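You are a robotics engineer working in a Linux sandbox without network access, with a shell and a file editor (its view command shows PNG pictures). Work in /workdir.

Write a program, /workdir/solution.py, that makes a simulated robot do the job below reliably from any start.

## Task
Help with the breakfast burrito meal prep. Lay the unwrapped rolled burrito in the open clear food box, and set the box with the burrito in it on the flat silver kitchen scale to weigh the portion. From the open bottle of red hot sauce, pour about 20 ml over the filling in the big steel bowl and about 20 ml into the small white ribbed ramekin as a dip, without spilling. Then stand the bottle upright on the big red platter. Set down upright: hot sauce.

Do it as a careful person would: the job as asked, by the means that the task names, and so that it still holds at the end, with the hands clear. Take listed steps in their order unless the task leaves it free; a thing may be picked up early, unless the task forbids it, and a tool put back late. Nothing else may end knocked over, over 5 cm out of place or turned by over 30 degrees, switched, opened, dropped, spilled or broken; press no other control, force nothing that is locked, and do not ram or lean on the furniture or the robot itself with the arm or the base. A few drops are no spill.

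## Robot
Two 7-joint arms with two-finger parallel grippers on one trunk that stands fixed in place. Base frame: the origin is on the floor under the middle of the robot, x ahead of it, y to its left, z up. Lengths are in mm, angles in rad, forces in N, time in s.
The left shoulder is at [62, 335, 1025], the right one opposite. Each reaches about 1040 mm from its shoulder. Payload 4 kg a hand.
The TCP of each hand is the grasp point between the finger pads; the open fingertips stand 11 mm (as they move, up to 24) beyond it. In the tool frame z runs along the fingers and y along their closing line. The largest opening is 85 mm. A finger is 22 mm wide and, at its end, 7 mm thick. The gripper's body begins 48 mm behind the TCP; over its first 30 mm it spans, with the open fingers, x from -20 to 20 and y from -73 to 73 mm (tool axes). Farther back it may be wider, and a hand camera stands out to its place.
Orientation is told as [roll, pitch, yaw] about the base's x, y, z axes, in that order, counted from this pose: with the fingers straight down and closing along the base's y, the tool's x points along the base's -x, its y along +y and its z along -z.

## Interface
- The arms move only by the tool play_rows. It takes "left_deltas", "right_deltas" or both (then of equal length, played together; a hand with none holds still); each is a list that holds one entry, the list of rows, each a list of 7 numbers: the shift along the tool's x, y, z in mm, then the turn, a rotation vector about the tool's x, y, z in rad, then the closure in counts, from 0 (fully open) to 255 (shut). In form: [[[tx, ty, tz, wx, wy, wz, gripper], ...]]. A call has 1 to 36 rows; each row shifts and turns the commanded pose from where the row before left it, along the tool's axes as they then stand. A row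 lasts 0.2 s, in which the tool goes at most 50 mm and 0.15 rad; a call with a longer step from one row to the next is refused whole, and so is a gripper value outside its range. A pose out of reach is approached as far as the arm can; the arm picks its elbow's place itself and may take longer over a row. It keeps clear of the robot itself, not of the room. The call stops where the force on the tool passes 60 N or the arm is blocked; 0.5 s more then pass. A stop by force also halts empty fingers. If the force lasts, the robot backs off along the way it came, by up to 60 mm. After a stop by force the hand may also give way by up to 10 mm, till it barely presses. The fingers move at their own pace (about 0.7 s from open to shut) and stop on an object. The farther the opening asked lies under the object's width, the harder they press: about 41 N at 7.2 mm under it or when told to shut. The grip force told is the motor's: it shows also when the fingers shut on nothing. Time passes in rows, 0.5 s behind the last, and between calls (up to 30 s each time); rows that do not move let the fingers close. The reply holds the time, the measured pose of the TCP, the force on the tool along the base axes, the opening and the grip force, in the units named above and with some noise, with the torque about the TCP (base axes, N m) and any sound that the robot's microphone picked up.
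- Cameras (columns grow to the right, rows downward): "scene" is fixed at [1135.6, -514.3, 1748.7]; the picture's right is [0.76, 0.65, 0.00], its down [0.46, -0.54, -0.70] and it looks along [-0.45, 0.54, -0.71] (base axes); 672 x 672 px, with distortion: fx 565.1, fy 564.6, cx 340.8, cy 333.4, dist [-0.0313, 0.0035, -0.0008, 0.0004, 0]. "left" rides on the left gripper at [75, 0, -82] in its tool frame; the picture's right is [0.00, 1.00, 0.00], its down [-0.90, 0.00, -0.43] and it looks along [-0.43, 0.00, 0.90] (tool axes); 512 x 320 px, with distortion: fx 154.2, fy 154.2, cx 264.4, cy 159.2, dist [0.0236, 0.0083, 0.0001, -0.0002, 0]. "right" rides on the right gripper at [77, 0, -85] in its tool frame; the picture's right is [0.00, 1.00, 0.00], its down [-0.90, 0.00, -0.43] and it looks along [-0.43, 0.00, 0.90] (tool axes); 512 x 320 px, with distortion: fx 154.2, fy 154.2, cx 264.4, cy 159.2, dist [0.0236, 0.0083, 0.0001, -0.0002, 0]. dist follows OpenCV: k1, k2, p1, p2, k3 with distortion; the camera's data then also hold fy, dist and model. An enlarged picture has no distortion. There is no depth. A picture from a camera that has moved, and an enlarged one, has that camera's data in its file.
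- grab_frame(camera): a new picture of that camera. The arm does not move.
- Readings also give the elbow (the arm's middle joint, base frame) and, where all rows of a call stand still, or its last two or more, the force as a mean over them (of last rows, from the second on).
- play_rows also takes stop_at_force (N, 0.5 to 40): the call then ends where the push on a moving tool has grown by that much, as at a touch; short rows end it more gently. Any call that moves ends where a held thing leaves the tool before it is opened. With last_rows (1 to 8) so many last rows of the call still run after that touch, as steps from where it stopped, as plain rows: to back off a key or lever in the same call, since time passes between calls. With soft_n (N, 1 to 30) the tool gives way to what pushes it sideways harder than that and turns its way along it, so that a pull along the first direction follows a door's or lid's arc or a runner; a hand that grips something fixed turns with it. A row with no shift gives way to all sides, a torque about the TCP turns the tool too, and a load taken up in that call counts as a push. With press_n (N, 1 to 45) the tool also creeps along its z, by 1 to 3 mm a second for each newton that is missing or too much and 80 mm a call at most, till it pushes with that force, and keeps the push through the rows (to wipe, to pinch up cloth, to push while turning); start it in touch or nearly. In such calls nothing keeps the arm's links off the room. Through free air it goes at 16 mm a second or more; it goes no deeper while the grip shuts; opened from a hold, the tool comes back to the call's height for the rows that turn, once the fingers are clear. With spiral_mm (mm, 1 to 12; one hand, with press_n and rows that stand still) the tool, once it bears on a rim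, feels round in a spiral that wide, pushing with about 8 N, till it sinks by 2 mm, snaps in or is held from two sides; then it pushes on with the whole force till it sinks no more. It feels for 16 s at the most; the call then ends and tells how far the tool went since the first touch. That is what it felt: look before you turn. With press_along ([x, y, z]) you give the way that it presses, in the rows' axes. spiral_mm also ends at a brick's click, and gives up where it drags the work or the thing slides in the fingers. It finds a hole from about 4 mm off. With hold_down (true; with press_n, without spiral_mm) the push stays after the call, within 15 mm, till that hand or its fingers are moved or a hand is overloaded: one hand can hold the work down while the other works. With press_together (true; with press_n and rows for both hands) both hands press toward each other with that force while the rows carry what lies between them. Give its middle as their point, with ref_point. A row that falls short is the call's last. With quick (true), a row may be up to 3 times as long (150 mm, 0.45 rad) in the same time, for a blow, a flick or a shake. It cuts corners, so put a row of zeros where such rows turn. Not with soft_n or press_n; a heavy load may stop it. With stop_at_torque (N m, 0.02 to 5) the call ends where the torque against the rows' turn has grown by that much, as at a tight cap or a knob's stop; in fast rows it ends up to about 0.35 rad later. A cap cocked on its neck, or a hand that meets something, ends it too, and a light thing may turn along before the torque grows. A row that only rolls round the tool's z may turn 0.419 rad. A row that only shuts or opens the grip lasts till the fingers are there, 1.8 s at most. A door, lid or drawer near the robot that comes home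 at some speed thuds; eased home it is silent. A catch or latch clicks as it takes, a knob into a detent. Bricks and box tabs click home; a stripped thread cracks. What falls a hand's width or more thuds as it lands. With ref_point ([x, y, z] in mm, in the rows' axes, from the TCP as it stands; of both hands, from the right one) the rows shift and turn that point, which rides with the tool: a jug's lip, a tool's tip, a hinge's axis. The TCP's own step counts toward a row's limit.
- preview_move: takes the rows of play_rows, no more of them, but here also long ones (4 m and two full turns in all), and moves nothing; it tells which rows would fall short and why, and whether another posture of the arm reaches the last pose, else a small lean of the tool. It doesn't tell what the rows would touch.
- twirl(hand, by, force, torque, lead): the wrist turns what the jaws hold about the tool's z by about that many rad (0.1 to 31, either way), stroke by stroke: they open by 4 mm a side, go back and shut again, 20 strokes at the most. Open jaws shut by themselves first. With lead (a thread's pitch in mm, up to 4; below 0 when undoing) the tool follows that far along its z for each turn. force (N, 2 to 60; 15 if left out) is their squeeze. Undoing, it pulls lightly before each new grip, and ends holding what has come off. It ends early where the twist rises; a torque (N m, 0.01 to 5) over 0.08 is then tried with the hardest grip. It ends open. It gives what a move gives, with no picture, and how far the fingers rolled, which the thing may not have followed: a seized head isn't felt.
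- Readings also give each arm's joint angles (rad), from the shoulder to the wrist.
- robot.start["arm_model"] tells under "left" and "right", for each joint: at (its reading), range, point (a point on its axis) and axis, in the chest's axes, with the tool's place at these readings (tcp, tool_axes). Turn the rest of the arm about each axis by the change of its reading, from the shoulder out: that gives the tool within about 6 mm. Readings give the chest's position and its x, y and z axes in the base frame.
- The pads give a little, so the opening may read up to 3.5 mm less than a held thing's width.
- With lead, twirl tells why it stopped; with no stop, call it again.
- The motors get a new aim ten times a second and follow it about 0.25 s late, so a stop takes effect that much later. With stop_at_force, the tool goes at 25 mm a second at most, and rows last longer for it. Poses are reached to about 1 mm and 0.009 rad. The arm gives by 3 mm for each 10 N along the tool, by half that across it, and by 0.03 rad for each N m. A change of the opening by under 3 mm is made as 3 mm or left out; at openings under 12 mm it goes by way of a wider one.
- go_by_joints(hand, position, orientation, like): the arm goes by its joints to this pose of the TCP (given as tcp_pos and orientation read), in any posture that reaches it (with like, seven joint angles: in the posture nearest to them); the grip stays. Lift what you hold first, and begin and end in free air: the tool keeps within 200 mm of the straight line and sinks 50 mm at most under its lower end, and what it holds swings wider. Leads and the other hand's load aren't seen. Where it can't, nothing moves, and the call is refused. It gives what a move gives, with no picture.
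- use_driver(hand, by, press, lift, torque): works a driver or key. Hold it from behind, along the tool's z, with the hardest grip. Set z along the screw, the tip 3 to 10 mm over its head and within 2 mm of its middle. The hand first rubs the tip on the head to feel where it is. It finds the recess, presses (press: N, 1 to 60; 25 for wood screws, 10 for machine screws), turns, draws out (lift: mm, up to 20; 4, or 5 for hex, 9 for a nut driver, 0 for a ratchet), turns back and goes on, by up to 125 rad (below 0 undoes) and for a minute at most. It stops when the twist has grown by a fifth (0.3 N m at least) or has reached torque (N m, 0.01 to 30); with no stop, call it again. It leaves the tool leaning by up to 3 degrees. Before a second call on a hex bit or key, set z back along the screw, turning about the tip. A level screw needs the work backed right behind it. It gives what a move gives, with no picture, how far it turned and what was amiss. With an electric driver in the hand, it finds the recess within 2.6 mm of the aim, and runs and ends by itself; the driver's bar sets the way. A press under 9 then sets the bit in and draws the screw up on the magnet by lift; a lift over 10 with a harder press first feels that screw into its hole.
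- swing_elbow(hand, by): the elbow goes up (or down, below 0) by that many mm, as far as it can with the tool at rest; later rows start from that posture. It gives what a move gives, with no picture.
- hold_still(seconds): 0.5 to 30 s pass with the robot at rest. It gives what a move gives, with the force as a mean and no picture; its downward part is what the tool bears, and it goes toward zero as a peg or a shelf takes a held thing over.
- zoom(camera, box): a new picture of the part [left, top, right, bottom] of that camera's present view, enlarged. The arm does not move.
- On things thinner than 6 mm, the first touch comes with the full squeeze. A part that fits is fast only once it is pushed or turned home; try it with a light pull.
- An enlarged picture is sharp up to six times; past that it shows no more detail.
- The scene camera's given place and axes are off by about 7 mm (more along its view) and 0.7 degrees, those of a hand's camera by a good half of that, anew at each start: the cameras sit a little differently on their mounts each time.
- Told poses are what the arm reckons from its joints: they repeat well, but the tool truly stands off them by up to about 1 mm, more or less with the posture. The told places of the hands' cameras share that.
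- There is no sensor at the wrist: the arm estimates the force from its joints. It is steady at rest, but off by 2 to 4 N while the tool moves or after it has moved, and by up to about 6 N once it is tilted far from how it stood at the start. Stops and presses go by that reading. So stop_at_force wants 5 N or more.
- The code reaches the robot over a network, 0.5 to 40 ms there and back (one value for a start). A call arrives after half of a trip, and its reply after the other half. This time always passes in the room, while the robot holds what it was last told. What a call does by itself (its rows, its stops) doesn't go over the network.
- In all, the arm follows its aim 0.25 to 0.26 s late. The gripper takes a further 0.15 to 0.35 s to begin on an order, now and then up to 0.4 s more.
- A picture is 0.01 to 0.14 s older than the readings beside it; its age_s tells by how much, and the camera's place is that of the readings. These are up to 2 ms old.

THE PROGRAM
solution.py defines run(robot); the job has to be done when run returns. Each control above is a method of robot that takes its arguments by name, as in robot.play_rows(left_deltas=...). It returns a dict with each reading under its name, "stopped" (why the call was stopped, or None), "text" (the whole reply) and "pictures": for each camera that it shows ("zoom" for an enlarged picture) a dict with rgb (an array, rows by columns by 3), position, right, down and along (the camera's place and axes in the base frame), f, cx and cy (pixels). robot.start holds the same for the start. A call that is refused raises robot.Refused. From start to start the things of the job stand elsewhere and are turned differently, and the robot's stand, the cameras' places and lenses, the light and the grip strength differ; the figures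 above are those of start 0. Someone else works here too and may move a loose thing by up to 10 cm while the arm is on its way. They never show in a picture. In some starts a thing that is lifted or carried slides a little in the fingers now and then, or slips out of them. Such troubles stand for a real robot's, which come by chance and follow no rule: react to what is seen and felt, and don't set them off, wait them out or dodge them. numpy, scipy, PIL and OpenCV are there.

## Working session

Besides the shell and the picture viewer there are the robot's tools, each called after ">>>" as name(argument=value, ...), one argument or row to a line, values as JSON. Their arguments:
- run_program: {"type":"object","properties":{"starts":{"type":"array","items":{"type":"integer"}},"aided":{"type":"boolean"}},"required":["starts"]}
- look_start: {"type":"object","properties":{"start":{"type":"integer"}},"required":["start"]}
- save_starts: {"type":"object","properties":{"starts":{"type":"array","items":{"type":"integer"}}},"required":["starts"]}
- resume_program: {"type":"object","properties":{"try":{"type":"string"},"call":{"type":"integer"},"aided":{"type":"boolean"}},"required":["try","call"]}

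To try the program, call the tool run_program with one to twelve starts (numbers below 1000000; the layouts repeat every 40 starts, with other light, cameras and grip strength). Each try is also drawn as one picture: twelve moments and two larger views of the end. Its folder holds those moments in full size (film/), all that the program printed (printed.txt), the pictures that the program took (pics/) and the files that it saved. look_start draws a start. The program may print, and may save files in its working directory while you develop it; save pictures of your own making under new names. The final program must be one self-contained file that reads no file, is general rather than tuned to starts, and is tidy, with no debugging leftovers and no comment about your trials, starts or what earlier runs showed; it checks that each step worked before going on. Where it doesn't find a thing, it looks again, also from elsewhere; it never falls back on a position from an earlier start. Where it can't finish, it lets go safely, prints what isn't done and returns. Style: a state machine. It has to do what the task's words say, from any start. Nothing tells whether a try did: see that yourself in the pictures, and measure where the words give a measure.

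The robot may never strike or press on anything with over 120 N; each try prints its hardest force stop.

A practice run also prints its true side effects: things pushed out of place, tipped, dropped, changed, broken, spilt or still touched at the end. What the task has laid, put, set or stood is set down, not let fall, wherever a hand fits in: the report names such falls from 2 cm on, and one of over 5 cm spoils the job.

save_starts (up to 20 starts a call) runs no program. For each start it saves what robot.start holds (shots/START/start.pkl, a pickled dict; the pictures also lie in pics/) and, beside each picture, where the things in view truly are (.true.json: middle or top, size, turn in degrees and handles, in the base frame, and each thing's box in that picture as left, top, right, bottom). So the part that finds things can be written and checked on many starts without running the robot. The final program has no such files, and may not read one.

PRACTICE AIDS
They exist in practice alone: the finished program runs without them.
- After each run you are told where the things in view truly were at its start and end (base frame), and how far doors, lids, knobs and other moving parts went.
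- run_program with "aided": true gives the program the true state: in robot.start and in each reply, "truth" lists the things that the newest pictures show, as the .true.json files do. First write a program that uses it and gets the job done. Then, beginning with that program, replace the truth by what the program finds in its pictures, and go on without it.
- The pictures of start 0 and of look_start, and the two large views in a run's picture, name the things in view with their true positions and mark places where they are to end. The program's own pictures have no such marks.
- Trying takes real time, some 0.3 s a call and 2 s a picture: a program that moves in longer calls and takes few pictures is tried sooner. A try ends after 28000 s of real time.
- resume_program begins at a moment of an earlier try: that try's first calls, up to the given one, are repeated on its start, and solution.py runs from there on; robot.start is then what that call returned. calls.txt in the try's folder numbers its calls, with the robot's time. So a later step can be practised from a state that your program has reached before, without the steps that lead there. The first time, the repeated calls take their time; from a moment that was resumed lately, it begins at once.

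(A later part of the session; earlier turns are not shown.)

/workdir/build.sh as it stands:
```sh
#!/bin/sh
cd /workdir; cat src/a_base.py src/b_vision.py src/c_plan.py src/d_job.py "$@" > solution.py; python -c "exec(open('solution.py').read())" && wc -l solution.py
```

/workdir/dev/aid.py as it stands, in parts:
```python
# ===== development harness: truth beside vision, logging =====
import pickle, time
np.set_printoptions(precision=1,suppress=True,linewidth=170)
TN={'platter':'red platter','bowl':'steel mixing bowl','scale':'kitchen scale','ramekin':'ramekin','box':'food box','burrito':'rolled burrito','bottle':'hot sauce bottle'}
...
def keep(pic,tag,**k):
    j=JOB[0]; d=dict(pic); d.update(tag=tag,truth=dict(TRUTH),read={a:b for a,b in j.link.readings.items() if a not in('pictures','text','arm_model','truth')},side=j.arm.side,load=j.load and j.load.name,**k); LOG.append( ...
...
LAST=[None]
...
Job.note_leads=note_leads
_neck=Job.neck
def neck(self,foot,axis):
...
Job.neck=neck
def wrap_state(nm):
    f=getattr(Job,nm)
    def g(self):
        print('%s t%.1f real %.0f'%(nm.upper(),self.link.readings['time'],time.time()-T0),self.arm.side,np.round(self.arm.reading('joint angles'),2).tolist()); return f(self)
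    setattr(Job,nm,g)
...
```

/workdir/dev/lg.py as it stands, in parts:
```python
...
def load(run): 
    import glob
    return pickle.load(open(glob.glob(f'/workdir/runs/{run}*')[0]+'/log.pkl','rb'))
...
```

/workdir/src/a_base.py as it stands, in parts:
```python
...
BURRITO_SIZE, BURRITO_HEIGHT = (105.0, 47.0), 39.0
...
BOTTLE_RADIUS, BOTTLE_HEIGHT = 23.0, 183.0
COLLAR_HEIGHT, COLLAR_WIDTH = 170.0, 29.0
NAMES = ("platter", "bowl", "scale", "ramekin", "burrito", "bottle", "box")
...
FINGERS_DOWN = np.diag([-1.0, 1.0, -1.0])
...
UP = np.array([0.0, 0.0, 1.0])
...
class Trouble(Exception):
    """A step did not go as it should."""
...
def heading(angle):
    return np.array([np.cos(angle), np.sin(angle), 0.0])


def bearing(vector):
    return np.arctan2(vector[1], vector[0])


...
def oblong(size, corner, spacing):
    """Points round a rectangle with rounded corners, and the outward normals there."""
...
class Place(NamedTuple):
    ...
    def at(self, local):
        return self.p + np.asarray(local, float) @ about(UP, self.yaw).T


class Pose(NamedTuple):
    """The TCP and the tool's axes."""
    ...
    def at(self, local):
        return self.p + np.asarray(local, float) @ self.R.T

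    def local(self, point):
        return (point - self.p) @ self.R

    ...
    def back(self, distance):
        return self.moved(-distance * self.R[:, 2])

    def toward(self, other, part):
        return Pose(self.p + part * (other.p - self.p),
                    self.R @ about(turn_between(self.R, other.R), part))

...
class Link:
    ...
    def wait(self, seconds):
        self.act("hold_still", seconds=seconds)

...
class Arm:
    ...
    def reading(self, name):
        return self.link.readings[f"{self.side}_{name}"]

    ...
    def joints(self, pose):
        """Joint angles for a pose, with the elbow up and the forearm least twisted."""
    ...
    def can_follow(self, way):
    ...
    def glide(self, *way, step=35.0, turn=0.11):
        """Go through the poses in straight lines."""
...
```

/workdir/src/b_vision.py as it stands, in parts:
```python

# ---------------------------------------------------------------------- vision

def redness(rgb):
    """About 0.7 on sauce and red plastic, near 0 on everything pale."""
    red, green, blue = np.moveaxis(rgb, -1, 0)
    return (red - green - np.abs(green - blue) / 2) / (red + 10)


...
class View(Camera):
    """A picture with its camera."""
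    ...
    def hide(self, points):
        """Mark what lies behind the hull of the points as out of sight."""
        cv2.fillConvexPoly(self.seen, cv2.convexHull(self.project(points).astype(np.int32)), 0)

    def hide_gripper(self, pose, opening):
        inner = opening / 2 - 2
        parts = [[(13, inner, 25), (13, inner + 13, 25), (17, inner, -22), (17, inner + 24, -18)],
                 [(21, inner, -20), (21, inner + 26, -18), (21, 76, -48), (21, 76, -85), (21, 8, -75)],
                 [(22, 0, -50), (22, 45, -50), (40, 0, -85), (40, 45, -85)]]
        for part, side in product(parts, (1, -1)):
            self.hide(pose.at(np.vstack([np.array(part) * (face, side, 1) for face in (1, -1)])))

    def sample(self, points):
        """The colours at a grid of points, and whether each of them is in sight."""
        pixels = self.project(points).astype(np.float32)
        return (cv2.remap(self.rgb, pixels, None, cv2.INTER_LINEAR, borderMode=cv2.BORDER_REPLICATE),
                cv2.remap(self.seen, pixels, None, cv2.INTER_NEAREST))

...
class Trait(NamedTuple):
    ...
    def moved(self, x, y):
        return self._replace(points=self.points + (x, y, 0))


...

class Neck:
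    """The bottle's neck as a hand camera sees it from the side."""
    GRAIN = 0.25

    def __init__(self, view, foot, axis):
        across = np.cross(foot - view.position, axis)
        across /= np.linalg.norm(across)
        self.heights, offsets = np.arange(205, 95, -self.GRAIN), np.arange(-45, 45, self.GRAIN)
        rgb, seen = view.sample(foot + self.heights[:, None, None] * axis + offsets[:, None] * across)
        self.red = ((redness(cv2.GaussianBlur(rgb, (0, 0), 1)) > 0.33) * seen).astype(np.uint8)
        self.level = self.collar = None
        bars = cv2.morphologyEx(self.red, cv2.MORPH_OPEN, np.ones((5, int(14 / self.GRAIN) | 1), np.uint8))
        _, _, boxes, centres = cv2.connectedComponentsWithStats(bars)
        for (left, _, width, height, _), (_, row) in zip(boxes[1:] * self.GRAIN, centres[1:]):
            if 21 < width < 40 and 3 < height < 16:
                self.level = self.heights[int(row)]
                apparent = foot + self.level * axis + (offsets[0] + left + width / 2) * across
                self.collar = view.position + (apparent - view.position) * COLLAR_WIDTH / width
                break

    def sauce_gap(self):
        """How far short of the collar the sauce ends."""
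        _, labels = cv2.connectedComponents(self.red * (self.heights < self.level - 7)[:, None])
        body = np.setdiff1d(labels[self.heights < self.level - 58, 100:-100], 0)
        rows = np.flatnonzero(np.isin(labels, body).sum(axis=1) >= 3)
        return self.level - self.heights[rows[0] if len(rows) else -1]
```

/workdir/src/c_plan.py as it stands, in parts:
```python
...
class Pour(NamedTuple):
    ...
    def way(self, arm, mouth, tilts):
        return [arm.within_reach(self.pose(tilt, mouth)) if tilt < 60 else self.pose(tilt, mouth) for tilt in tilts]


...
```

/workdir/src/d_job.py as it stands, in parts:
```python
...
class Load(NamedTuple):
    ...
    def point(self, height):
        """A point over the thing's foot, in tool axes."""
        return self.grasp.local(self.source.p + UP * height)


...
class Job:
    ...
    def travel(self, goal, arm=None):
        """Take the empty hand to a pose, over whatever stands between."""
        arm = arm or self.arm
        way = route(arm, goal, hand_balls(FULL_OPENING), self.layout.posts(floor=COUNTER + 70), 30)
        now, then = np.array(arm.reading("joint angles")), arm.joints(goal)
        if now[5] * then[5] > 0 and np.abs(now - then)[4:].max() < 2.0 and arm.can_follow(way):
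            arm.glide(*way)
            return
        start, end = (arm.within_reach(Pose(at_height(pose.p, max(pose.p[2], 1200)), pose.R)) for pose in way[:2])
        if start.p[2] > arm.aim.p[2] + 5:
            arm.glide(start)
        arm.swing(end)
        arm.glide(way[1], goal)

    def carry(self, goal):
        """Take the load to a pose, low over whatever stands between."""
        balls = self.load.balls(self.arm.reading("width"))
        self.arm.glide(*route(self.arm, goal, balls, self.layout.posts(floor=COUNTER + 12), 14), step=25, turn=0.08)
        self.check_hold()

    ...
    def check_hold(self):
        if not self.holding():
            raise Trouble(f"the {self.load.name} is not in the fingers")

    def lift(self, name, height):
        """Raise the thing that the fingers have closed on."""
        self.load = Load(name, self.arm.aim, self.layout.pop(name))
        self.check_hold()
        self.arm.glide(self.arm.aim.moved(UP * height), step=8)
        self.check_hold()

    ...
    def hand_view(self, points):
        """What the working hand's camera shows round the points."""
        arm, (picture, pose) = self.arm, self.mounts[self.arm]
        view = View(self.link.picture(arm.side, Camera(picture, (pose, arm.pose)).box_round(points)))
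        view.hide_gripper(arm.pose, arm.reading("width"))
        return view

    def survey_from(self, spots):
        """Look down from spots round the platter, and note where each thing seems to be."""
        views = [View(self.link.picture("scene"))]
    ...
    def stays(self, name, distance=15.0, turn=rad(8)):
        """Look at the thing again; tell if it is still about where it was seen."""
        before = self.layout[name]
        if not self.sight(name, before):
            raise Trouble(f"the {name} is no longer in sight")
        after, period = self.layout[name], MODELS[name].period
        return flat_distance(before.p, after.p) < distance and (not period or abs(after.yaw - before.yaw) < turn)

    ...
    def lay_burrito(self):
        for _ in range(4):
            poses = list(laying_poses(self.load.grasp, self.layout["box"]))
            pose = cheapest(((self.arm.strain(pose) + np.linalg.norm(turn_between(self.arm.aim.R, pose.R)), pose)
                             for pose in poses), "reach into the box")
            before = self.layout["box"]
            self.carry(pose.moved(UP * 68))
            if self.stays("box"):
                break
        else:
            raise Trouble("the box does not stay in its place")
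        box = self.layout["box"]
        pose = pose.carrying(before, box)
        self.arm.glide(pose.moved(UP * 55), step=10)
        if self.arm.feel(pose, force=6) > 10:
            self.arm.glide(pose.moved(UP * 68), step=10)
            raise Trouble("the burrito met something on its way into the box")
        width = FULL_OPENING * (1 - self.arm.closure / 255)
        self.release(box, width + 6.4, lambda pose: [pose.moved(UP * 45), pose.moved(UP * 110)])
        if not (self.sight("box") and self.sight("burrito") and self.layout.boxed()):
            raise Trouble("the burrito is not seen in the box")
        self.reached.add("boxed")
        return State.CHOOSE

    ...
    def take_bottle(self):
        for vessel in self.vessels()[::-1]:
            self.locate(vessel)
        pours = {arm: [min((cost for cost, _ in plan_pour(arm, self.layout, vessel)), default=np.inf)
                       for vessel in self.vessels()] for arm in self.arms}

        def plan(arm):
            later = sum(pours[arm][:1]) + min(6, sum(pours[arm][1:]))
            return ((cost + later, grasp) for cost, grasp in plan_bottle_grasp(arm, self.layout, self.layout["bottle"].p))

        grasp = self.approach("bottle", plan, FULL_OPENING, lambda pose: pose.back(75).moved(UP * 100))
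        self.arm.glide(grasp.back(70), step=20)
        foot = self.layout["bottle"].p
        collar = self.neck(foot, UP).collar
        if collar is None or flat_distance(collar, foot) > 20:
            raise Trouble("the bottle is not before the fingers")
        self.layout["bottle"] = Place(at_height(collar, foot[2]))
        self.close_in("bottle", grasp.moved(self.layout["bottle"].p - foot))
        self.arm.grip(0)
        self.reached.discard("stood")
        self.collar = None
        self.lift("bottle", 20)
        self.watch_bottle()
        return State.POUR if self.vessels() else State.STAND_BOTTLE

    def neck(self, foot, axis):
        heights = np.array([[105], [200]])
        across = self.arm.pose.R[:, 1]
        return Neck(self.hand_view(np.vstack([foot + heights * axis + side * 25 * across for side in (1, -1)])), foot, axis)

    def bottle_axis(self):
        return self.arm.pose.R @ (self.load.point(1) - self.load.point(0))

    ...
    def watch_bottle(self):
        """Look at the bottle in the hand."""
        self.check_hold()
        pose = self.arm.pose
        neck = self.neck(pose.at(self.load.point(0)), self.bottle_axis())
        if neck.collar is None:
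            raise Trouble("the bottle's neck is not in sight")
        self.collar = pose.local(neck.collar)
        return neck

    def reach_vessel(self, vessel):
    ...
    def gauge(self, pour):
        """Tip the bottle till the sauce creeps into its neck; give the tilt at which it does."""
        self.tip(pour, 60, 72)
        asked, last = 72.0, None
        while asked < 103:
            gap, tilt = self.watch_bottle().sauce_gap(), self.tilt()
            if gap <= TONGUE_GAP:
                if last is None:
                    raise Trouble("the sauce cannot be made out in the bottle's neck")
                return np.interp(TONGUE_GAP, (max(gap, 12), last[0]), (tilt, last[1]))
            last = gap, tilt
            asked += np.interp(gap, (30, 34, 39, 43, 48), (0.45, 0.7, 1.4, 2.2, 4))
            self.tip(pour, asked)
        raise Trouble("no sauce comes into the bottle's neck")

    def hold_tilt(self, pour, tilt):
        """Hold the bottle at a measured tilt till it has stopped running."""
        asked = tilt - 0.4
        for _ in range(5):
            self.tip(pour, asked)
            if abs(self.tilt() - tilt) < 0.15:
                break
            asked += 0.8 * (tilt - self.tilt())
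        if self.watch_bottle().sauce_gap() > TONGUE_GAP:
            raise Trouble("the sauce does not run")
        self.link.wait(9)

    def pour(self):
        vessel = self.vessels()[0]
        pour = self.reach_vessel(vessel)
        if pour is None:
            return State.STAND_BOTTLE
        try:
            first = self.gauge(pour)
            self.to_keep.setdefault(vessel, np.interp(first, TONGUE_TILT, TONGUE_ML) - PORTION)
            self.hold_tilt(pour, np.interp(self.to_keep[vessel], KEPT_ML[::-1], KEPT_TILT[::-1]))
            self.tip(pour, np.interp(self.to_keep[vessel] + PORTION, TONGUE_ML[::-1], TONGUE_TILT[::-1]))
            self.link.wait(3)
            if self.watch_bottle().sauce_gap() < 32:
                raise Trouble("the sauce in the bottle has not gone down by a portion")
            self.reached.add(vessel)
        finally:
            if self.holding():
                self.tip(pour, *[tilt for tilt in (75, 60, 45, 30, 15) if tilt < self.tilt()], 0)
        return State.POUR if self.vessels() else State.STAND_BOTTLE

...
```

View /workdir/tmp/m.png

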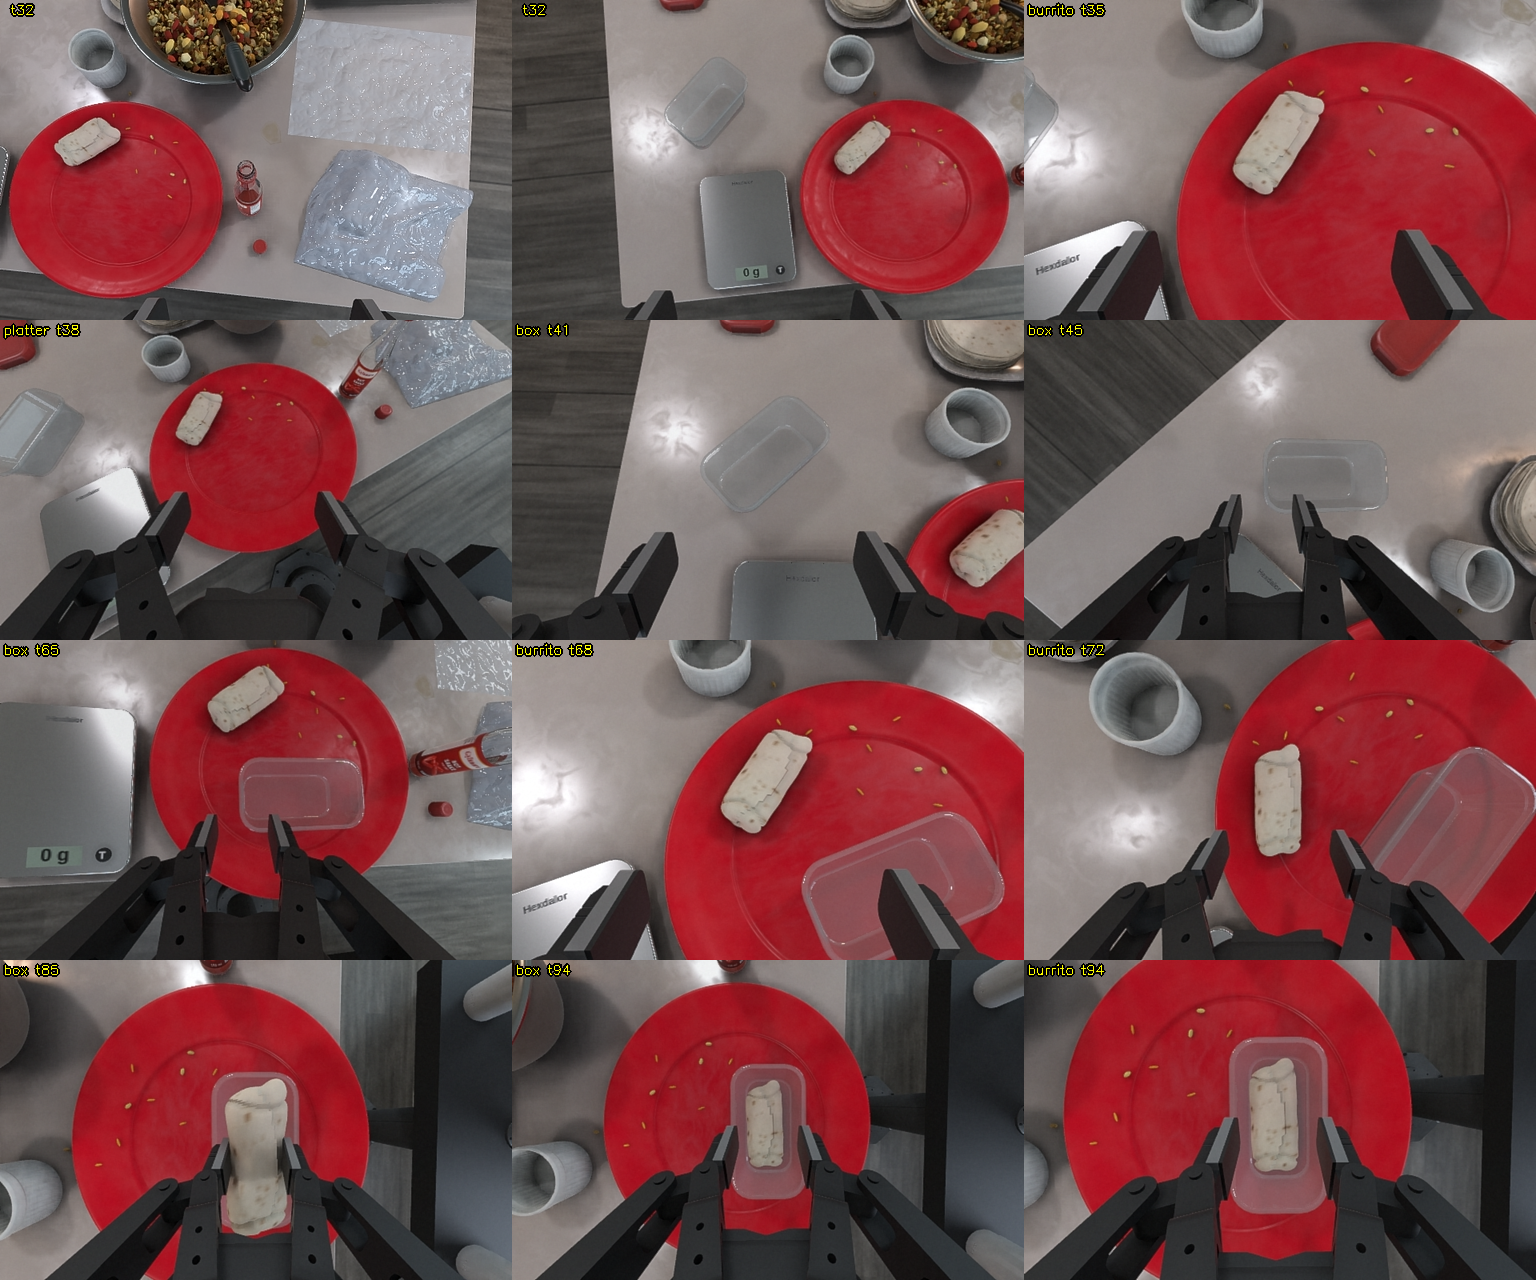

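View /workdir/tmp/m2.png

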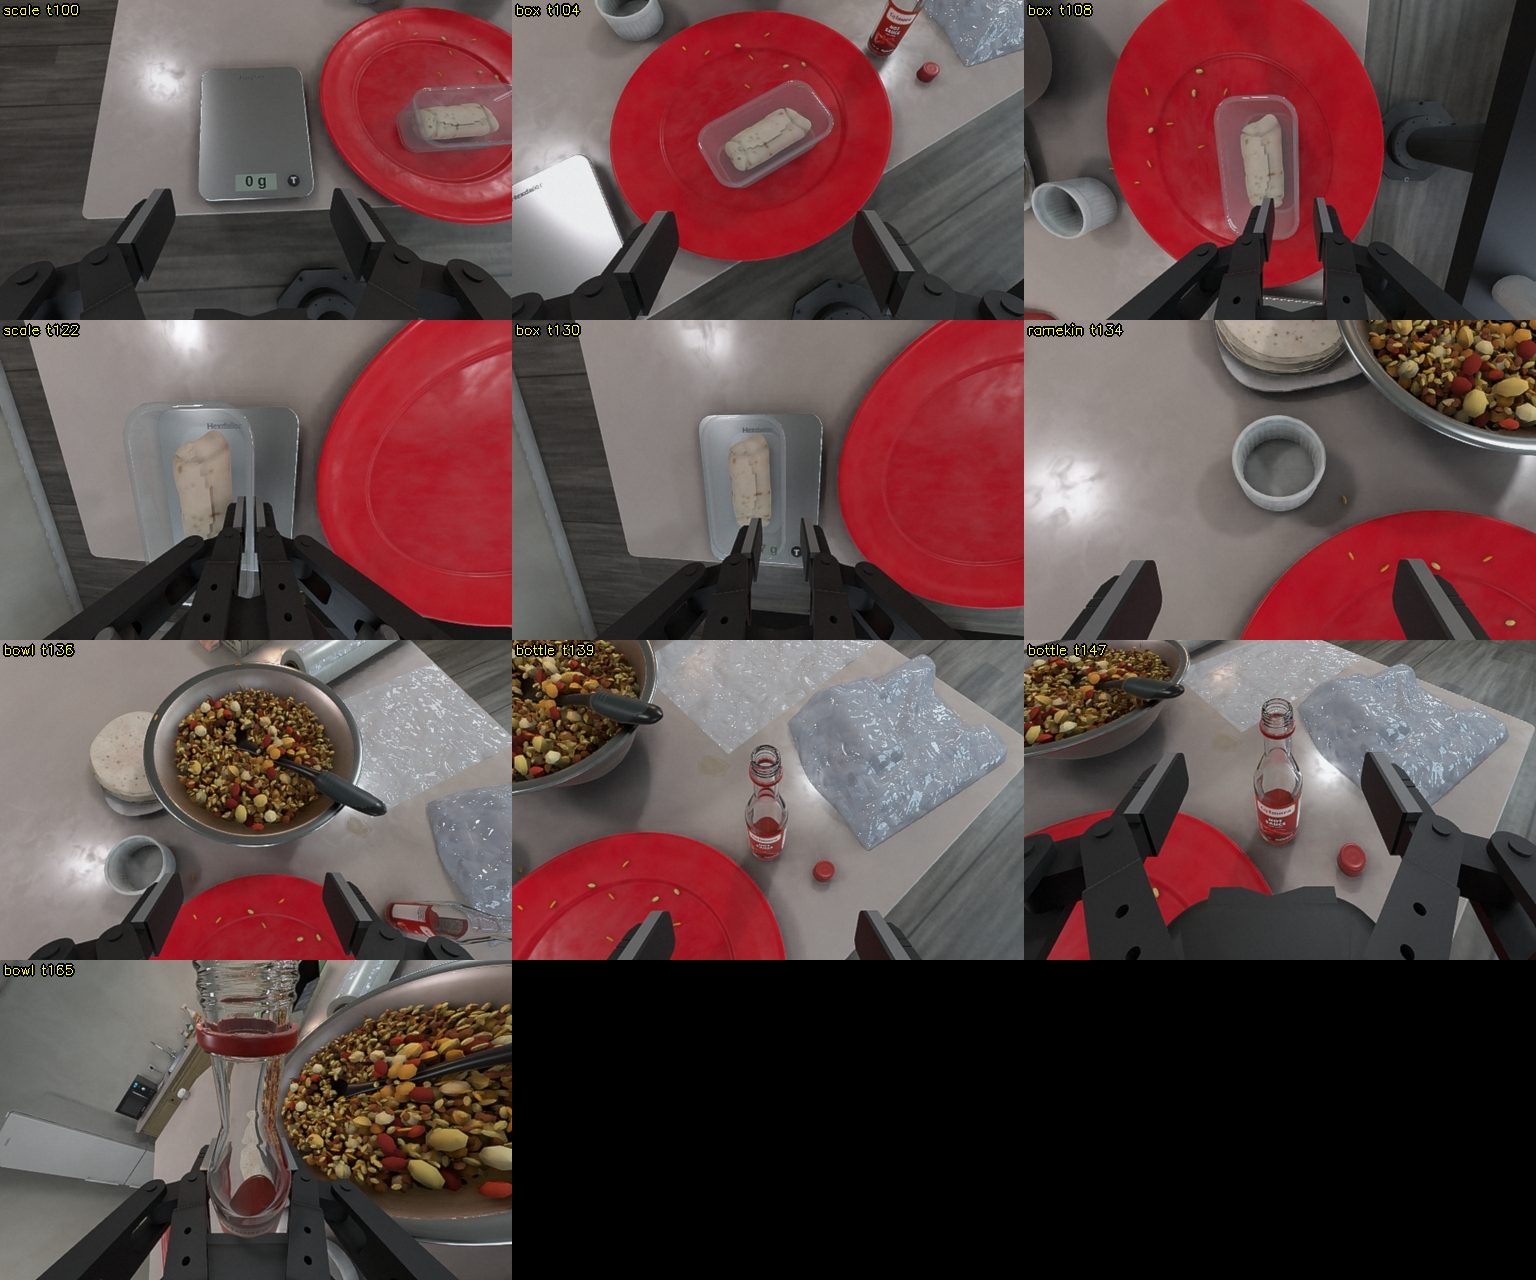

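```bash
cd /workdir; python - <<'E'
import re
p='src/b_vision.py'; s=open(p).read()
i=s.index('class Neck:')
s=s[:i]+'''def red_beside(view, point, axis, heights, offsets):
    """Where it is red on the plane that holds the bottle's axis and faces the camera."""
    across = np.cross(point - view.position, axis)
    across /= np.linalg.norm(across)
    rgb, seen = view.sample(point + heights[:, None, None] * axis + offsets[:, None] * across)
    return ((redness(cv2.GaussianBlur(rgb, (0, 0), 1)) > 0.33) * seen).astype(np.uint8), across


def find_collar(view, guess, axis):
    """The middle of the red ring on the bottle's neck, seen from the side; its width tells how far it is."""
    heights, offsets = np.arange(30, -45, -NECK_GRAIN), np.arange(-45, 45, NECK_GRAIN)
    red, across = red_beside(view, guess, axis, heights, offsets)
    bars = cv2.morphologyEx(red, cv2.MORPH_OPEN, np.ones((5, int(18 / NECK_GRAIN) | 1), np.uint8))
    _, _, boxes, centres = cv2.connectedComponentsWithStats(bars)
    for (left, _, width, height, _), (_, row) in zip(boxes[1:] * NECK_GRAIN, centres[1:]):
        if 20 < width < 40 and 3 < height < 18:
            ray = guess + heights[int(row)] * axis + (offsets[0] + left + width / 2) * across - view.position
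            return view.position + ray * COLLAR_RADIUS * np.hypot(2 / width, 1 / np.linalg.norm(ray))
    return None


def sauce_gap(view, collar, axis):
    """How far short of the collar the sauce in the tipped bottle ends."""
    depths, offsets = np.arange(7, 60, NECK_GRAIN), np.arange(-25, 25, NECK_GRAIN)
    red, _ = red_beside(view, collar, axis, -depths, offsets)
    glass = np.abs(offsets) < np.interp(depths, (28, 62), (11, BOTTLE_RADIUS))[:, None]
    _, labels = cv2.connectedComponents(red * glass)
    sauce = np.isin(labels, np.setdiff1d(labels[depths > 50], 0))
    return depths[sauce.sum(axis=1) * NECK_GRAIN > 0.7].min(initial=depths[-1])
'''
s=s.replace('''# ---------------------------------------------------------------------- vision
''','''# ---------------------------------------------------------------------- vision

NECK_GRAIN = 0.25

''')
open(p,'w').write(s)
p='src/a_base.py'; s=open(p).read()
s=s.replace('COLLAR_HEIGHT, COLLAR_WIDTH = 170.0, 29.0','COLLAR_HEIGHT, COLLAR_RADIUS = 166.0, 13.1')
open(p,'w').write(s)

p='src/d_job.py'; s=open(p).read()
def rep(a,b):
    global s
    assert s.count(a)==1,(s.count(a),a); s=s.replace(a,b)
rep('''        if now[5] * then[5] > 0 and np.abs(now - then)[4:].max() < 2.0 and arm.can_follow(way):
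''','''        bends = [arm.joints(way[0].toward(way[1], part))[5] for part in np.linspace(0, 1, 5)]
        plain = now[5] * then[5] > 0 and np.abs(now - then)[4:].max() < 2.0 and np.abs(bends).max() < 1.95
        if plain and arm.can_follow(way):
''')
rep('''        view.hide_gripper(arm.pose, arm.reading("width"))
''','''        view.hide_gripper(arm.pose, arm.reading("width"))
        if self.load and self.load.name == "burrito":
            ring = self.load.source.at(oblong(np.add(BURRITO_SIZE, 10), 15, 10)[0])
            view.hide(arm.pose.at(self.load.grasp.local(np.vstack([ring + UP * 10, ring + UP * BURRITO_HEIGHT]))))
''')
rep('''            self.carry(pose.moved(UP * 68))
            if self.stays("box"):''','''            self.carry(pose.moved(UP * 68 - 45 * heading(bearing(pose.R[:, 2]))))
            if self.stays("box"):''')
rep('''self.arm.glide(pose.moved(UP * 55), step=10)''','''self.arm.glide(pose.moved(UP * 68), pose.moved(UP * 55), step=15)''')
rep('''lambda pose: pose.back(75).moved(UP * 100))
        self.arm.glide(grasp.back(70), step=20)
        foot = self.layout["bottle"].p
        collar = self.neck(foot, UP).collar
''','''lambda pose: pose.back(75).moved(UP * 110))
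        self.arm.glide(grasp.back(70), step=20)
        foot = self.layout["bottle"].p
        _, collar = self.see_neck(foot + UP * COLLAR_HEIGHT, UP)
''')
rep('''        self.collar = None
        self.lift("bottle", 20)
        self.watch_bottle()
''','''        _, collar = self.see_neck(self.layout["bottle"].p + UP * COLLAR_HEIGHT, UP)
        self.collar = self.arm.pose.local(self.layout["bottle"].p + UP * COLLAR_HEIGHT if collar is None else collar)
        self.lift("bottle", 20)
        self.watch_bottle()
''')
rep('''    def neck(self, foot, axis):
        heights = np.array([[105], [200]])
        across = self.arm.pose.R[:, 1]
        return Neck(self.hand_view(np.vstack([foot + heights * axis + side * 25 * across for side in (1, -1)])), foot, axis)
''','''    def see_neck(self, guess, axis):
        """A view of the bottle's neck from the side, and the collar's place in it, if it shows."""
        across = self.arm.pose.R[:, 1]
        view = self.hand_view(np.array([guess + up * axis + side * across for up in (-66, 25) for side in (-25, 25)]))
        return view, find_collar(view, guess, axis)
''')
rep('''        """Look at the bottle in the hand."""
        self.check_hold()
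        pose = self.arm.pose
        neck = self.neck(pose.at(self.load.point(0)), self.bottle_axis())
        if neck.collar is None:
            raise Trouble("the bottle's neck is not in sight")
        self.collar = pose.local(neck.collar)
        return neck
''','''        """Note if the bottle has slid in the fingers; tell how far short of the collar the sauce ends."""
        self.check_hold()
        pose, axis = self.arm.pose, self.bottle_axis()
        view, collar = self.see_neck(pose.at(self.collar), axis)
        if collar is None:
            raise Trouble("the bottle's neck is not in sight")
        slide = (pose.local(collar) - self.collar) * (1, 0, 1)
        if np.linalg.norm(slide) > 3:
            self.load = self.load._replace(grasp=self.load.grasp.moved(-self.load.grasp.R @ slide))
            self.collar += slide
        return sauce_gap(view, collar, axis)
''')
s=s.replace('self.watch_bottle().sauce_gap()','self.watch_bottle()')
rep('''        collar = self.neck(foot, UP).collar
        self.arm.glide(self.arm.aim.back(5).moved(UP * 100), step=20)''','''        _, collar = self.see_neck(foot + UP * COLLAR_HEIGHT, UP)
        self.arm.glide(self.arm.aim.back(5).moved(UP * 110), step=20)''')
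rep('''            self.link.wait(3)
            if self.watch_bottle() < 32:
                raise Trouble("the sauce in the bottle has not gone down by a portion")
''','''            for _ in range(5):
                self.link.wait(2)
                if self.watch_bottle() > 32:
                    break
            else:
                raise Trouble("the sauce in the bottle has not gone down by a portion")
''')
open(p,'w').write(s)

p='dev/aid.py'; s=open(p).read()
i=s.index('_neck=Job.neck'); j=s.index('def wrap_state')
s=s[:i]+'''_neck=Job.see_neck
def see_neck(self,guess,axis):
    v,c=_neck(self,guess,axis); keep(LAST[0],'neck',guess=guess,axis=axis); p=self.arm.pose; t=TRUTH.get('hot sauce bottle')
    print('   neck t%.1f tilt %.2f'%(self.link.readings['time'],np.degrees(np.arccos(np.clip(axis[2],-1,1)))),'None' if c is None else '%s gap %.1f'%(p.local(c),sauce_gap(v,c,axis)),'w',self.arm.reading('width'),('true %s tilt %s'%(p.local(np.array(t['centre'])+axis*74.5),t['tilt']) if t else ''))
    return v,c
Job.see_neck=see_neck
'''+s[j:]
s=s.replace("import pickle, time\n","""import pickle, time, builtins
LOGF=open('log.txt','w')
def print(*a):
    builtins.print(*a,file=LOGF,flush=True); t=str(a[0])
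    if not t.startswith('   ') and ' real ' not in t or 'STOP' in t: builtins.print(*[str(x)[:150] for x in a])
MOST_TROUBLES=3
""")
open(p,'w').write(s)
E
./build.sh dev/aid.py
python - <<'E'
import sys; sys.path.insert(0,'/workdir/dev')
from lg import *
import os; os.chdir('/tmp')
src=''.join(open('/workdir/src/'+f).read() for f in ('a_base.py','b_vision.py','c_plan.py','d_job.py')); exec(src)
np.set_printoptions(precision=1,suppress=True)
L=[d for d in load('012') if d['tag']=='neck']
for d in L[:14]+[d for d in L if 413<d['read']['time']<417]:
    r=d['read']; s=d['side']; P=Pose(np.array(r[s+'_tcp_pos']),Rotation.from_euler('xyz',r[s+'_orientation']).as_matrix()@FINGERS_DOWN)
    t=np.array(d['truth']['hot sauce bottle']['centre'])+d['axis']*74.5
    v=View(d); c=find_collar(v,t,d['axis']); print(r['time'],P.local(t),None if c is None else (P.local(c),sauce_gap(v,c,d['axis'])))
E
```

```text
1424 solution.py
148.9 [82.6  0.5 47.3] (array([81.6, -1. , 46.7]), np.float64(59.75))
157.5 [ 79.2  -0.1 -34.5] (array([ 78. ,  -1.8, -34.9]), np.float64(59.75))
164.8 [ 79.1   0.2 -35.6] (array([ 76.7,  -0.5, -32.9]), np.float64(59.75))
167.4 [ 79.    0.6 -35.3] (array([ 76.9,  -1.6, -36.1]), np.float64(59.75))
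168.6 [ 78.8   0.  -35.5] (array([ 76.7,  -1.5, -35.5]), np.float64(59.75))
169.9 [ 78.7   0.4 -36.1] (array([ 76.5,  -2.1, -36. ]), np.float64(59.75))
171.1 [ 79.6   0.5 -35.3] (array([ 76.7,  -2.1, -35.5]), np.float64(59.75))
172.3 [ 78.8   0.1 -35.9] (array([ 76.7,  -1.8, -35.4]), np.float64(59.75))
173.4 [ 79.4  -0.1 -35.8] (array([ 76.5,  -2.2, -35.2]), np.float64(59.75))
174.7 [ 79.5   0.3 -35.1] (array([ 76.9,  -1.9, -35.9]), np.float64(59.75))
175.8 [ 79.1  -0.1 -35.4] (array([ 76.5,  -2. , -35.7]), np.float64(59.75))
218.5 [82.2 -1.2 48.7] (array([81.4, -3.2, 48. ]), np.float64(59.75))
226.6 [ 79.6   0.2 -34.2] (array([ 77.7,  -1.6, -33.5]), np.float64(59.75))
234.0 [ 78.5  -0.4 -34.4] (array([ 76.5,  -1. , -31.8]), np.float64(59.75))
413.6 [ 80.4   0.5 -34. ] (array([ 78.6,  -2.2, -35.9]), np.float64(59.75))
414.9 [ 81.2  -0.3 -33.9] (array([ 78.7,  -3. , -34. ]), np.float64(59.75))
416.1 [ 81.4  -0.3 -37.7] (array([ 76.2,  -3. , -42.4]), np.float64(59.75))
```

>>> run_program(
  starts=[4,1],
  aided=true,
)

```text
start 4: the program ran to its end; ended at 23 s after 15 calls; force stops 0; side effects: none; picture: runs/013_start4/film.png
truly, at the start (base frame, mm): rolled burrito middle [766.0, 72.0, 932.0]; food box top [870.0, 358.0, 914.0], turned 134.0 degrees; food box middle [870.0, 358.0, 940.0], turned 134.0 degrees; kitchen scale pan top [648.0, 310.0, 928.0], turned -90.0 degrees; hot sauce bottle middle [681.0, -251.0, 1001.0], turned -140.0 degrees; steel mixing bowl middle [1004.0, -157.0, 963.0], turned 180.0 degrees; ramekin middle [934.0, 77.0, 933.0], turned 108.0 degrees; red platter top [664.0, -19.0, 914.0], turned 180.0 degrees; kitchen scale tare button middle [544.0, 255.0, 929.0], slid to -0.0 (shut 0.0, open 2.0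); lid middle [600.0, -280.0, 919.0], turned 180.0 degrees; red platter middle [664.0, 1.0, 922.0], turned 180.0 degrees; kitchen scale middle [630.0, 310.0, 919.0], turned -90.0 degrees
truly, at the end (base frame, mm): rolled burrito middle [766.0, 72.0, 932.0]; food box top [870.0, 358.0, 914.0], turned 134.0 degrees; food box middle [870.0, 358.0, 940.0], turned 134.0 degrees; kitchen scale pan top [648.0, 310.0, 928.0], turned -90.0 degrees; hot sauce bottle middle [681.0, -251.0, 1001.0], turned -140.0 degrees; steel mixing bowl middle [1004.0, -157.0, 963.0], turned 180.0 degrees; ramekin middle [934.0, 77.0, 933.0], turned 108.0 degrees; red platter top [664.0, -19.0, 914.0], turned 180.0 degrees
truly, parts that move: kitchen scale tare button slides from 0 (shut) to 2 (open) mm: -0 at the start, -0 to -0 on the way, -0 at the end
SURVEY: the right arm fell short of its aim
SURVEY: the right arm fell short of its aim
SURVEY: the right arm fell short of its aim
SURVEY: the right arm fell short of its aim
Not done: lay the burrito in the box; set the box on the scale; pour sauce over the filling; pour sauce into the ramekin; stand the bottle on the plat

start 1: the program ran to its end; ended at 23 s after 15 calls; force stops 0; side effects: none; picture: runs/013_start1/film.png
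truly, at the start (base frame, mm): rolled burrito middle [716.0, 122.0, 932.0]; food box top [987.0, 320.0, 914.0], turned 3.0 degrees; food box middle [987.0, 320.0, 940.0], turned 3.0 degrees; kitchen scale pan top [598.0, 360.0, 928.0], turned -90.0 degrees; hot sauce bottle middle [657.0, -224.0, 1001.0], turned 126.0 degrees; steel mixing bowl middle [954.0, -107.0, 963.0], turned 180.0 degrees; ramekin middle [875.0, 168.0, 933.0], turned 5.0 degrees; red platter top [614.0, 31.0, 914.0], turned 180.0 degrees; kitchen scale tare button middle [494.0, 305.0, 929.0], slid to -0.0 (shut 0.0, open 2.0); lid middle [550.0, -230.0, 919.0], turned 180.0 degrees; red platter middle [614.0, 51.0, 922.0], turned 180.0 degrees; kitchen scale middle [580.0, 360.0, 919.0], turned -90.0 degrees
truly, at the end (base frame, mm): rolled burrito middle [716.0, 122.0, 932.0]; food box top [987.0, 320.0, 914.0], turned 3.0 degrees; food box middle [987.0, 320.0, 940.0], turned 3.0 degrees; kitchen scale pan top [598.0, 360.0, 928.0], turned -90.0 degrees; hot sauce bottle middle [657.0, -224.0, 1001.0], turned 126.0 degrees; steel mixing bowl middle [954.0, -107.0, 963.0], turned 180.0 degrees; ramekin middle [875.0, 168.0, 933.0], turned 5.0 degrees; red platter top [614.0, 31.0, 914.0], turned 180.0 degrees
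truly, parts that move: kitchen scale tare button slides from 0 (shut) to 2 (open) mm: -0 at the start, -0 to -0 on the way, -0 at the end
SURVEY: the right arm fell short of its aim
SURVEY: the right arm fell short of its aim
SURVEY: the right arm fell short of its aim
SURVEY: the right arm fell short of its aim
Not done: lay the burrito in the box; set the box on the scale; pour sauce over the filling; pour sauce into the ramekin; stand the bottle on the plat
```

```bash
cd /workdir; python - <<'E'
p='src/d_job.py'; s=open(p).read()
def rep(a,b):
    global s
    assert s.count(a)==1,(s.count(a),a); s=s.replace(a,b)
rep('''for pose in way[:2])
''','''for pose in (arm.aim, goal))
''')
rep('''        arm.glide(way[1], goal)
''','''        if np.linalg.norm(end.p - goal.p) > 1:
            arm.glide(goal)
''')
open(p,'w').write(s)
E
./build.sh dev/aid.py
```

```text
1425 solution.py
```

>>> run_program(
  starts=[4],
  aided=true,
)

```text
start 4: the program ran to its end; ended at 271 s after 192 calls; force stops 0; side effects: none; picture: runs/014_start4/film.png
truly, at the start (base frame, mm): rolled burrito middle [766.0, 72.0, 932.0]; food box top [870.0, 358.0, 914.0], turned 134.0 degrees; food box middle [870.0, 358.0, 940.0], turned 134.0 degrees; kitchen scale pan top [648.0, 310.0, 928.0], turned -90.0 degrees; hot sauce bottle middle [681.0, -251.0, 1001.0], turned -140.0 degrees; steel mixing bowl middle [1004.0, -157.0, 963.0], turned 180.0 degrees; ramekin middle [934.0, 77.0, 933.0], turned 108.0 degrees; red platter top [664.0, -19.0, 914.0], turned 180.0 degrees; kitchen scale tare button middle [544.0, 255.0, 929.0], slid to -0.0 (shut 0.0, open 2.0); lid middle [600.0, -280.0, 919.0], turned 180.0 degrees; red platter middle [664.0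, 1.0, 922.0], turned 180.0 degrees; kitchen scale middle [630.0, 310.0, 919.0], turned -90.0 degrees
truly, at the end (base frame, mm): rolled burrito middle [649.0, 317.0, 947.0]; food box top [647.0, 311.0, 932.0], turned 179.0 degrees; food box middle [647.0, 311.0, 958.0], turned 179.0 degrees; kitchen scale pan top [648.0, 310.0, 928.0], turned -90.0 degrees; hot sauce bottle middle [650.0, 9.0, 1005.0], turned -133.0 degrees; steel mixing bowl middle [1004.0, -157.0, 963.0], turned 180.0 degrees; ramekin middle [934.0, 77.0, 933.0], turned 108.0 degrees; red platter top [664.0, -19.0, 914.0], turned 180.0 degrees
truly, parts that move: kitchen scale tare button slides from 0 (shut) to 2 (open) mm: -0 at the start, -0 to -0 on the way, -0 at the end
The job is done.
```

```bash
cd /workdir; cut -c1-130 runs/014_start4/log.txt | sed -n '/TAKE_BURRITO/,$p'; python dev/lg.py 014 neck 3:40:2 4 384
```

```text
TAKE_BURRITO t57.9 real 97 left [0.2, 0.34, -0.42, 1.59, 0.46, 0.77, -0.86]
   sight t60.9 burrito False score 0.84 err [0. 5. 0.] 2.0
   sight t65.6 burrito False score 0.85 err [-1.  5.  0.] 1.0
LAY_BURRITO t76.8 real 158 left [0.04, 0.99, -0.68, 0.71, 0.35, 1.17, 0.49]
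   sight t79.9 box True score 0.54 err [ 0. -4.  0.] 4.0
   sight t88.9 box True score 0.82 err [ 8. -2.  0.] 0.0
   sight t88.9 burrito False score 0.57 err [  1. -14.  -1.] 1.0
TAKE_BOX t88.9 real 214 left [0.04, 0.85, -0.89, 0.77, 0.29, 1.44, 0.89]
   sight t94.3 scale True score 0.91 err [2. 3. 0.] 1.0
   sight t98.9 box True score 0.74 err [6. 1. 0.] -1.0
   sight t103.6 box True score 0.72 err [ 5. -2.  0.] 1.0
WEIGH_BOX t112.0 real 272 left [-2.32, -0.74, -2.33, 1.11, -0.7, 1.34, 1.44]
   sight t116.9 scale True score 0.81 err [2. 2. 0.] 0.0
   sight t126.3 box True score 0.61 err [4. 7. 0.] 0.0
TAKE_BOTTLE t126.3 real 314 left [-2.45, -0.75, -1.87, 1.06, -0.67, 1.52, 0.32]
   sight t129.9 ramekin True score 0.91 err [-1.  4.  0.] 0.0
   sight t132.1 bowl True score 0.78 err [5. 5. 0.] 4.0
   sight t136.0 bottle True score 0.71 err [ 0. 99.  4.] 0.0
   joints t145.2 left [ 628.1 -201.5 1200. ]
   sight t146.8 bottle False score 0.28 err [27. 88.  4.] 0.0
   neck t149.0 tilt 0.00 [81.5 -0.8 46.2] gap 59.8 w 85.1 true [82.2  0.4 46.9] tilt 0
   neck t155.4 tilt 0.00 [ 81.6  -1.9 -21.5] gap 59.8 w 45.2 true [ 83.3  -0.1 -20.9] tilt 0
   neck t157.0 tilt 0.21 [ 81.4  -1.3 -21.4] gap 59.8 w 45.2 true [ 82.7  -0.6 -21.3] tilt 0
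POUR t157.0 real 372 left [0.74, 0.86, -0.02, 1.45, 0.0, -0.47, 0.01]
   neck t164.2 tilt 44.75 [ 79.1  -1.2 -15.1] gap 59.8 w 43.9 true [ 79.5   0.1 -21.1] tilt 45
   sight t164.2 bowl True score 0.70 err [ 9. 10.  0.] 0.0
   neck t167.0 tilt 71.81 [ 79.   -2.  -19.4] gap 50.5 w 43.9 true [ 80.    0.  -21.2] tilt 72
   neck t168.2 tilt 76.11 [ 79.2  -2.4 -20.1] gap 47.5 w 43.9 true [ 80.4   0.  -21.3] tilt 77
   neck t169.4 tilt 79.69 [ 79.   -2.3 -19.4] gap 42.0 w 43.9 true [ 79.9   0.1 -21.4] tilt 80
   neck t170.3 tilt 81.85 [ 79.   -2.6 -20. ] gap 41.0 w 43.9 true [ 79.8  -0.  -21.6] tilt 82
   neck t171.1 tilt 83.67 [ 79.5  -2.4 -20.1] gap 38.0 w 43.9 true [ 80.8  -0.2 -21.6] tilt 84
   neck t171.9 tilt 85.15 [ 79.2  -2.6 -20.1] gap 35.2 w 43.9 true [ 80.6   0.1 -21.5] tilt 86
   neck t172.7 tilt 85.85 [ 78.7  -2.6 -20. ] gap 32.5 w 43.9 true [ 79.6  -0.3 -22.3] tilt 86
   neck t173.5 tilt 86.45 [ 79.2  -2.1 -20.1] gap 30.8 w 43.9 true [ 80.4   0.7 -21.9] tilt 87
   neck t174.2 tilt 86.81 [ 79.2  -2.4 -20.1] gap 29.5 w 43.9 true [ 80.5  -0.2 -21.2] tilt 87
   neck t175.1 tilt 87.46 [ 79.3  -2.3 -19.5] gap 27.0 w 43.9 true [ 80.5   0.1 -21.5] tilt 88
   neck t175.8 tilt 87.82 [ 79.2  -2.4 -20.1] gap 23.5 w 43.9 true [ 79.8  -0.5 -21.7] tilt 88
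   neck t176.6 tilt 88.34 [ 78.8  -2.5 -19.4] gap 16.5 w 43.9 true [ 79.8   0.2 -21.8] tilt 89
   neck t178.6 tilt 92.10 [ 78.7  -2.4 -19.9] gap 7.0 w 43.9 true [ 80.1  -0.4 -21.7] tilt 93
   neck t191.9 tilt 88.38 [ 79.   -2.9 -20. ] gap 34.8 w 43.9 true [ 80.1  -0.1 -21.4] tilt 89
POUR t197.2 real 759 left [0.13, 1.14, -0.72, 0.52, 0.31, 0.3, 0.34]
   neck t202.7 tilt 44.88 [ 79.   -1.9 -20. ] gap 48.0 w 43.9 true [ 80.2  -0.1 -21.7] tilt 45
   sight t202.7 ramekin True score 0.90 err [0. 2. 0.] 0.0
   neck t205.2 tilt 71.89 [ 79.   -2.3 -19.4] gap 50.0 w 43.9 true [ 80.4   0.1 -21.9] tilt 72
   neck t206.4 tilt 76.10 [ 79.   -2.4 -20. ] gap 48.0 w 43.9 true [ 80.5   0.1 -21.2] tilt 77
   neck t207.6 tilt 79.81 [ 79.   -2.5 -19.4] gap 39.8 w 43.9 true [ 80.1  -0.5 -21.6] tilt 80
   neck t208.4 tilt 81.32 [ 79.   -2.5 -19.4] gap 39.5 w 43.9 true [ 80.7  -0.4 -21.9] tilt 82
   neck t209.9 tilt 83.17 [ 78.8  -2.5 -19.4] gap 39.0 w 43.9 true [ 79.8  -0.1 -21. ] tilt 84
   neck t210.7 tilt 84.58 [ 78.8  -2.8 -19.4] gap 38.8 w 43.9 true [ 80.8  -0.6 -21.2] tilt 85
   neck t211.5 tilt 85.53 [ 79.   -2.8 -19.4] gap 38.8 w 43.9 true [ 80.   -0.4 -21.4] tilt 86
   neck t212.3 tilt 87.36 [ 79.2  -2.8 -19.5] gap 38.0 w 43.9 true [ 80.9  -0.6 -21.6] tilt 88
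   neck t213.3 tilt 88.37 [ 78.5  -2.3 -19.3] gap 37.8 w 43.9 true [ 80.2  -0.5 -21.6] tilt 89
   neck t214.1 tilt 89.34 [ 79.   -2.7 -18.8] gap 35.8 w 43.9 true [ 80.6  -0.  -21.5] tilt 90
   neck t214.8 tilt 90.77 [ 79.   -2.5 -19.4] gap 33.0 w 43.9 true [ 79.8   0.  -21.4] tilt 91
   neck t215.6 tilt 91.16 [ 79.   -2.5 -19.4] gap 26.5 w 43.9 true [ 80.5  -0.4 -22. ] tilt 92
   neck t216.4 tilt 91.62 [ 78.8  -2.8 -19.4] gap 17.2 w 43.9 true [ 80.4  -0.1 -22. ] tilt 92
   neck t218.4 tilt 95.30 [ 78.8  -2.3 -19.4] gap 7.0 w 43.9 true [ 79.6  -0.4 -22. ] tilt 96
   neck t231.6 tilt 91.60 [ 78.8  -2.7 -18.8] gap 37.2 w 43.9 true [ 79.8  -0.3 -21.9] tilt 92
STAND_BOTTLE t237.2 real 1132 left [-0.23, 0.98, -0.64, 1.14, 0.3, -0.13, 0.26]
   neck t241.9 tilt 0.29 [ 81.3  -2.4 -12.8] gap 41.0 w 43.9 true [ 79.8  -0.9 -21. ] tilt 5
   neck t250.0 tilt 0.00 [77.5 -2.1 39.2] gap 32.0 w 85.1 true [78.7 -0.5 40.6] tilt 0
INSPECT t252.9 real 1183 left [0.13, 0.26, -0.45, 2.15, -0.18, -0.58, 0.24]
   joints t258.3 left [ 549.    63.6 1200. ]
   sight t259.6 bottle True score 0.72 err [111.  64.   0.] 0.0
   sight t260.5 platter True score 0.99 err [4. 2. 0.] 0.0
   sight t263.5 scale True score 0.85 err [2. 4. 0.] 1.0
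   sight t265.5 box True score 0.71 err [2. 2. 0.] 2.0
   sight t265.5 burrito False score 0.28 err [ 148. -138.  -19.] -44.4
FINISH t265.5 real 1217 left [0.24, -0.14, 0.18, 1.94, 0.06, 0.61, -0.05]
The job is done.
```

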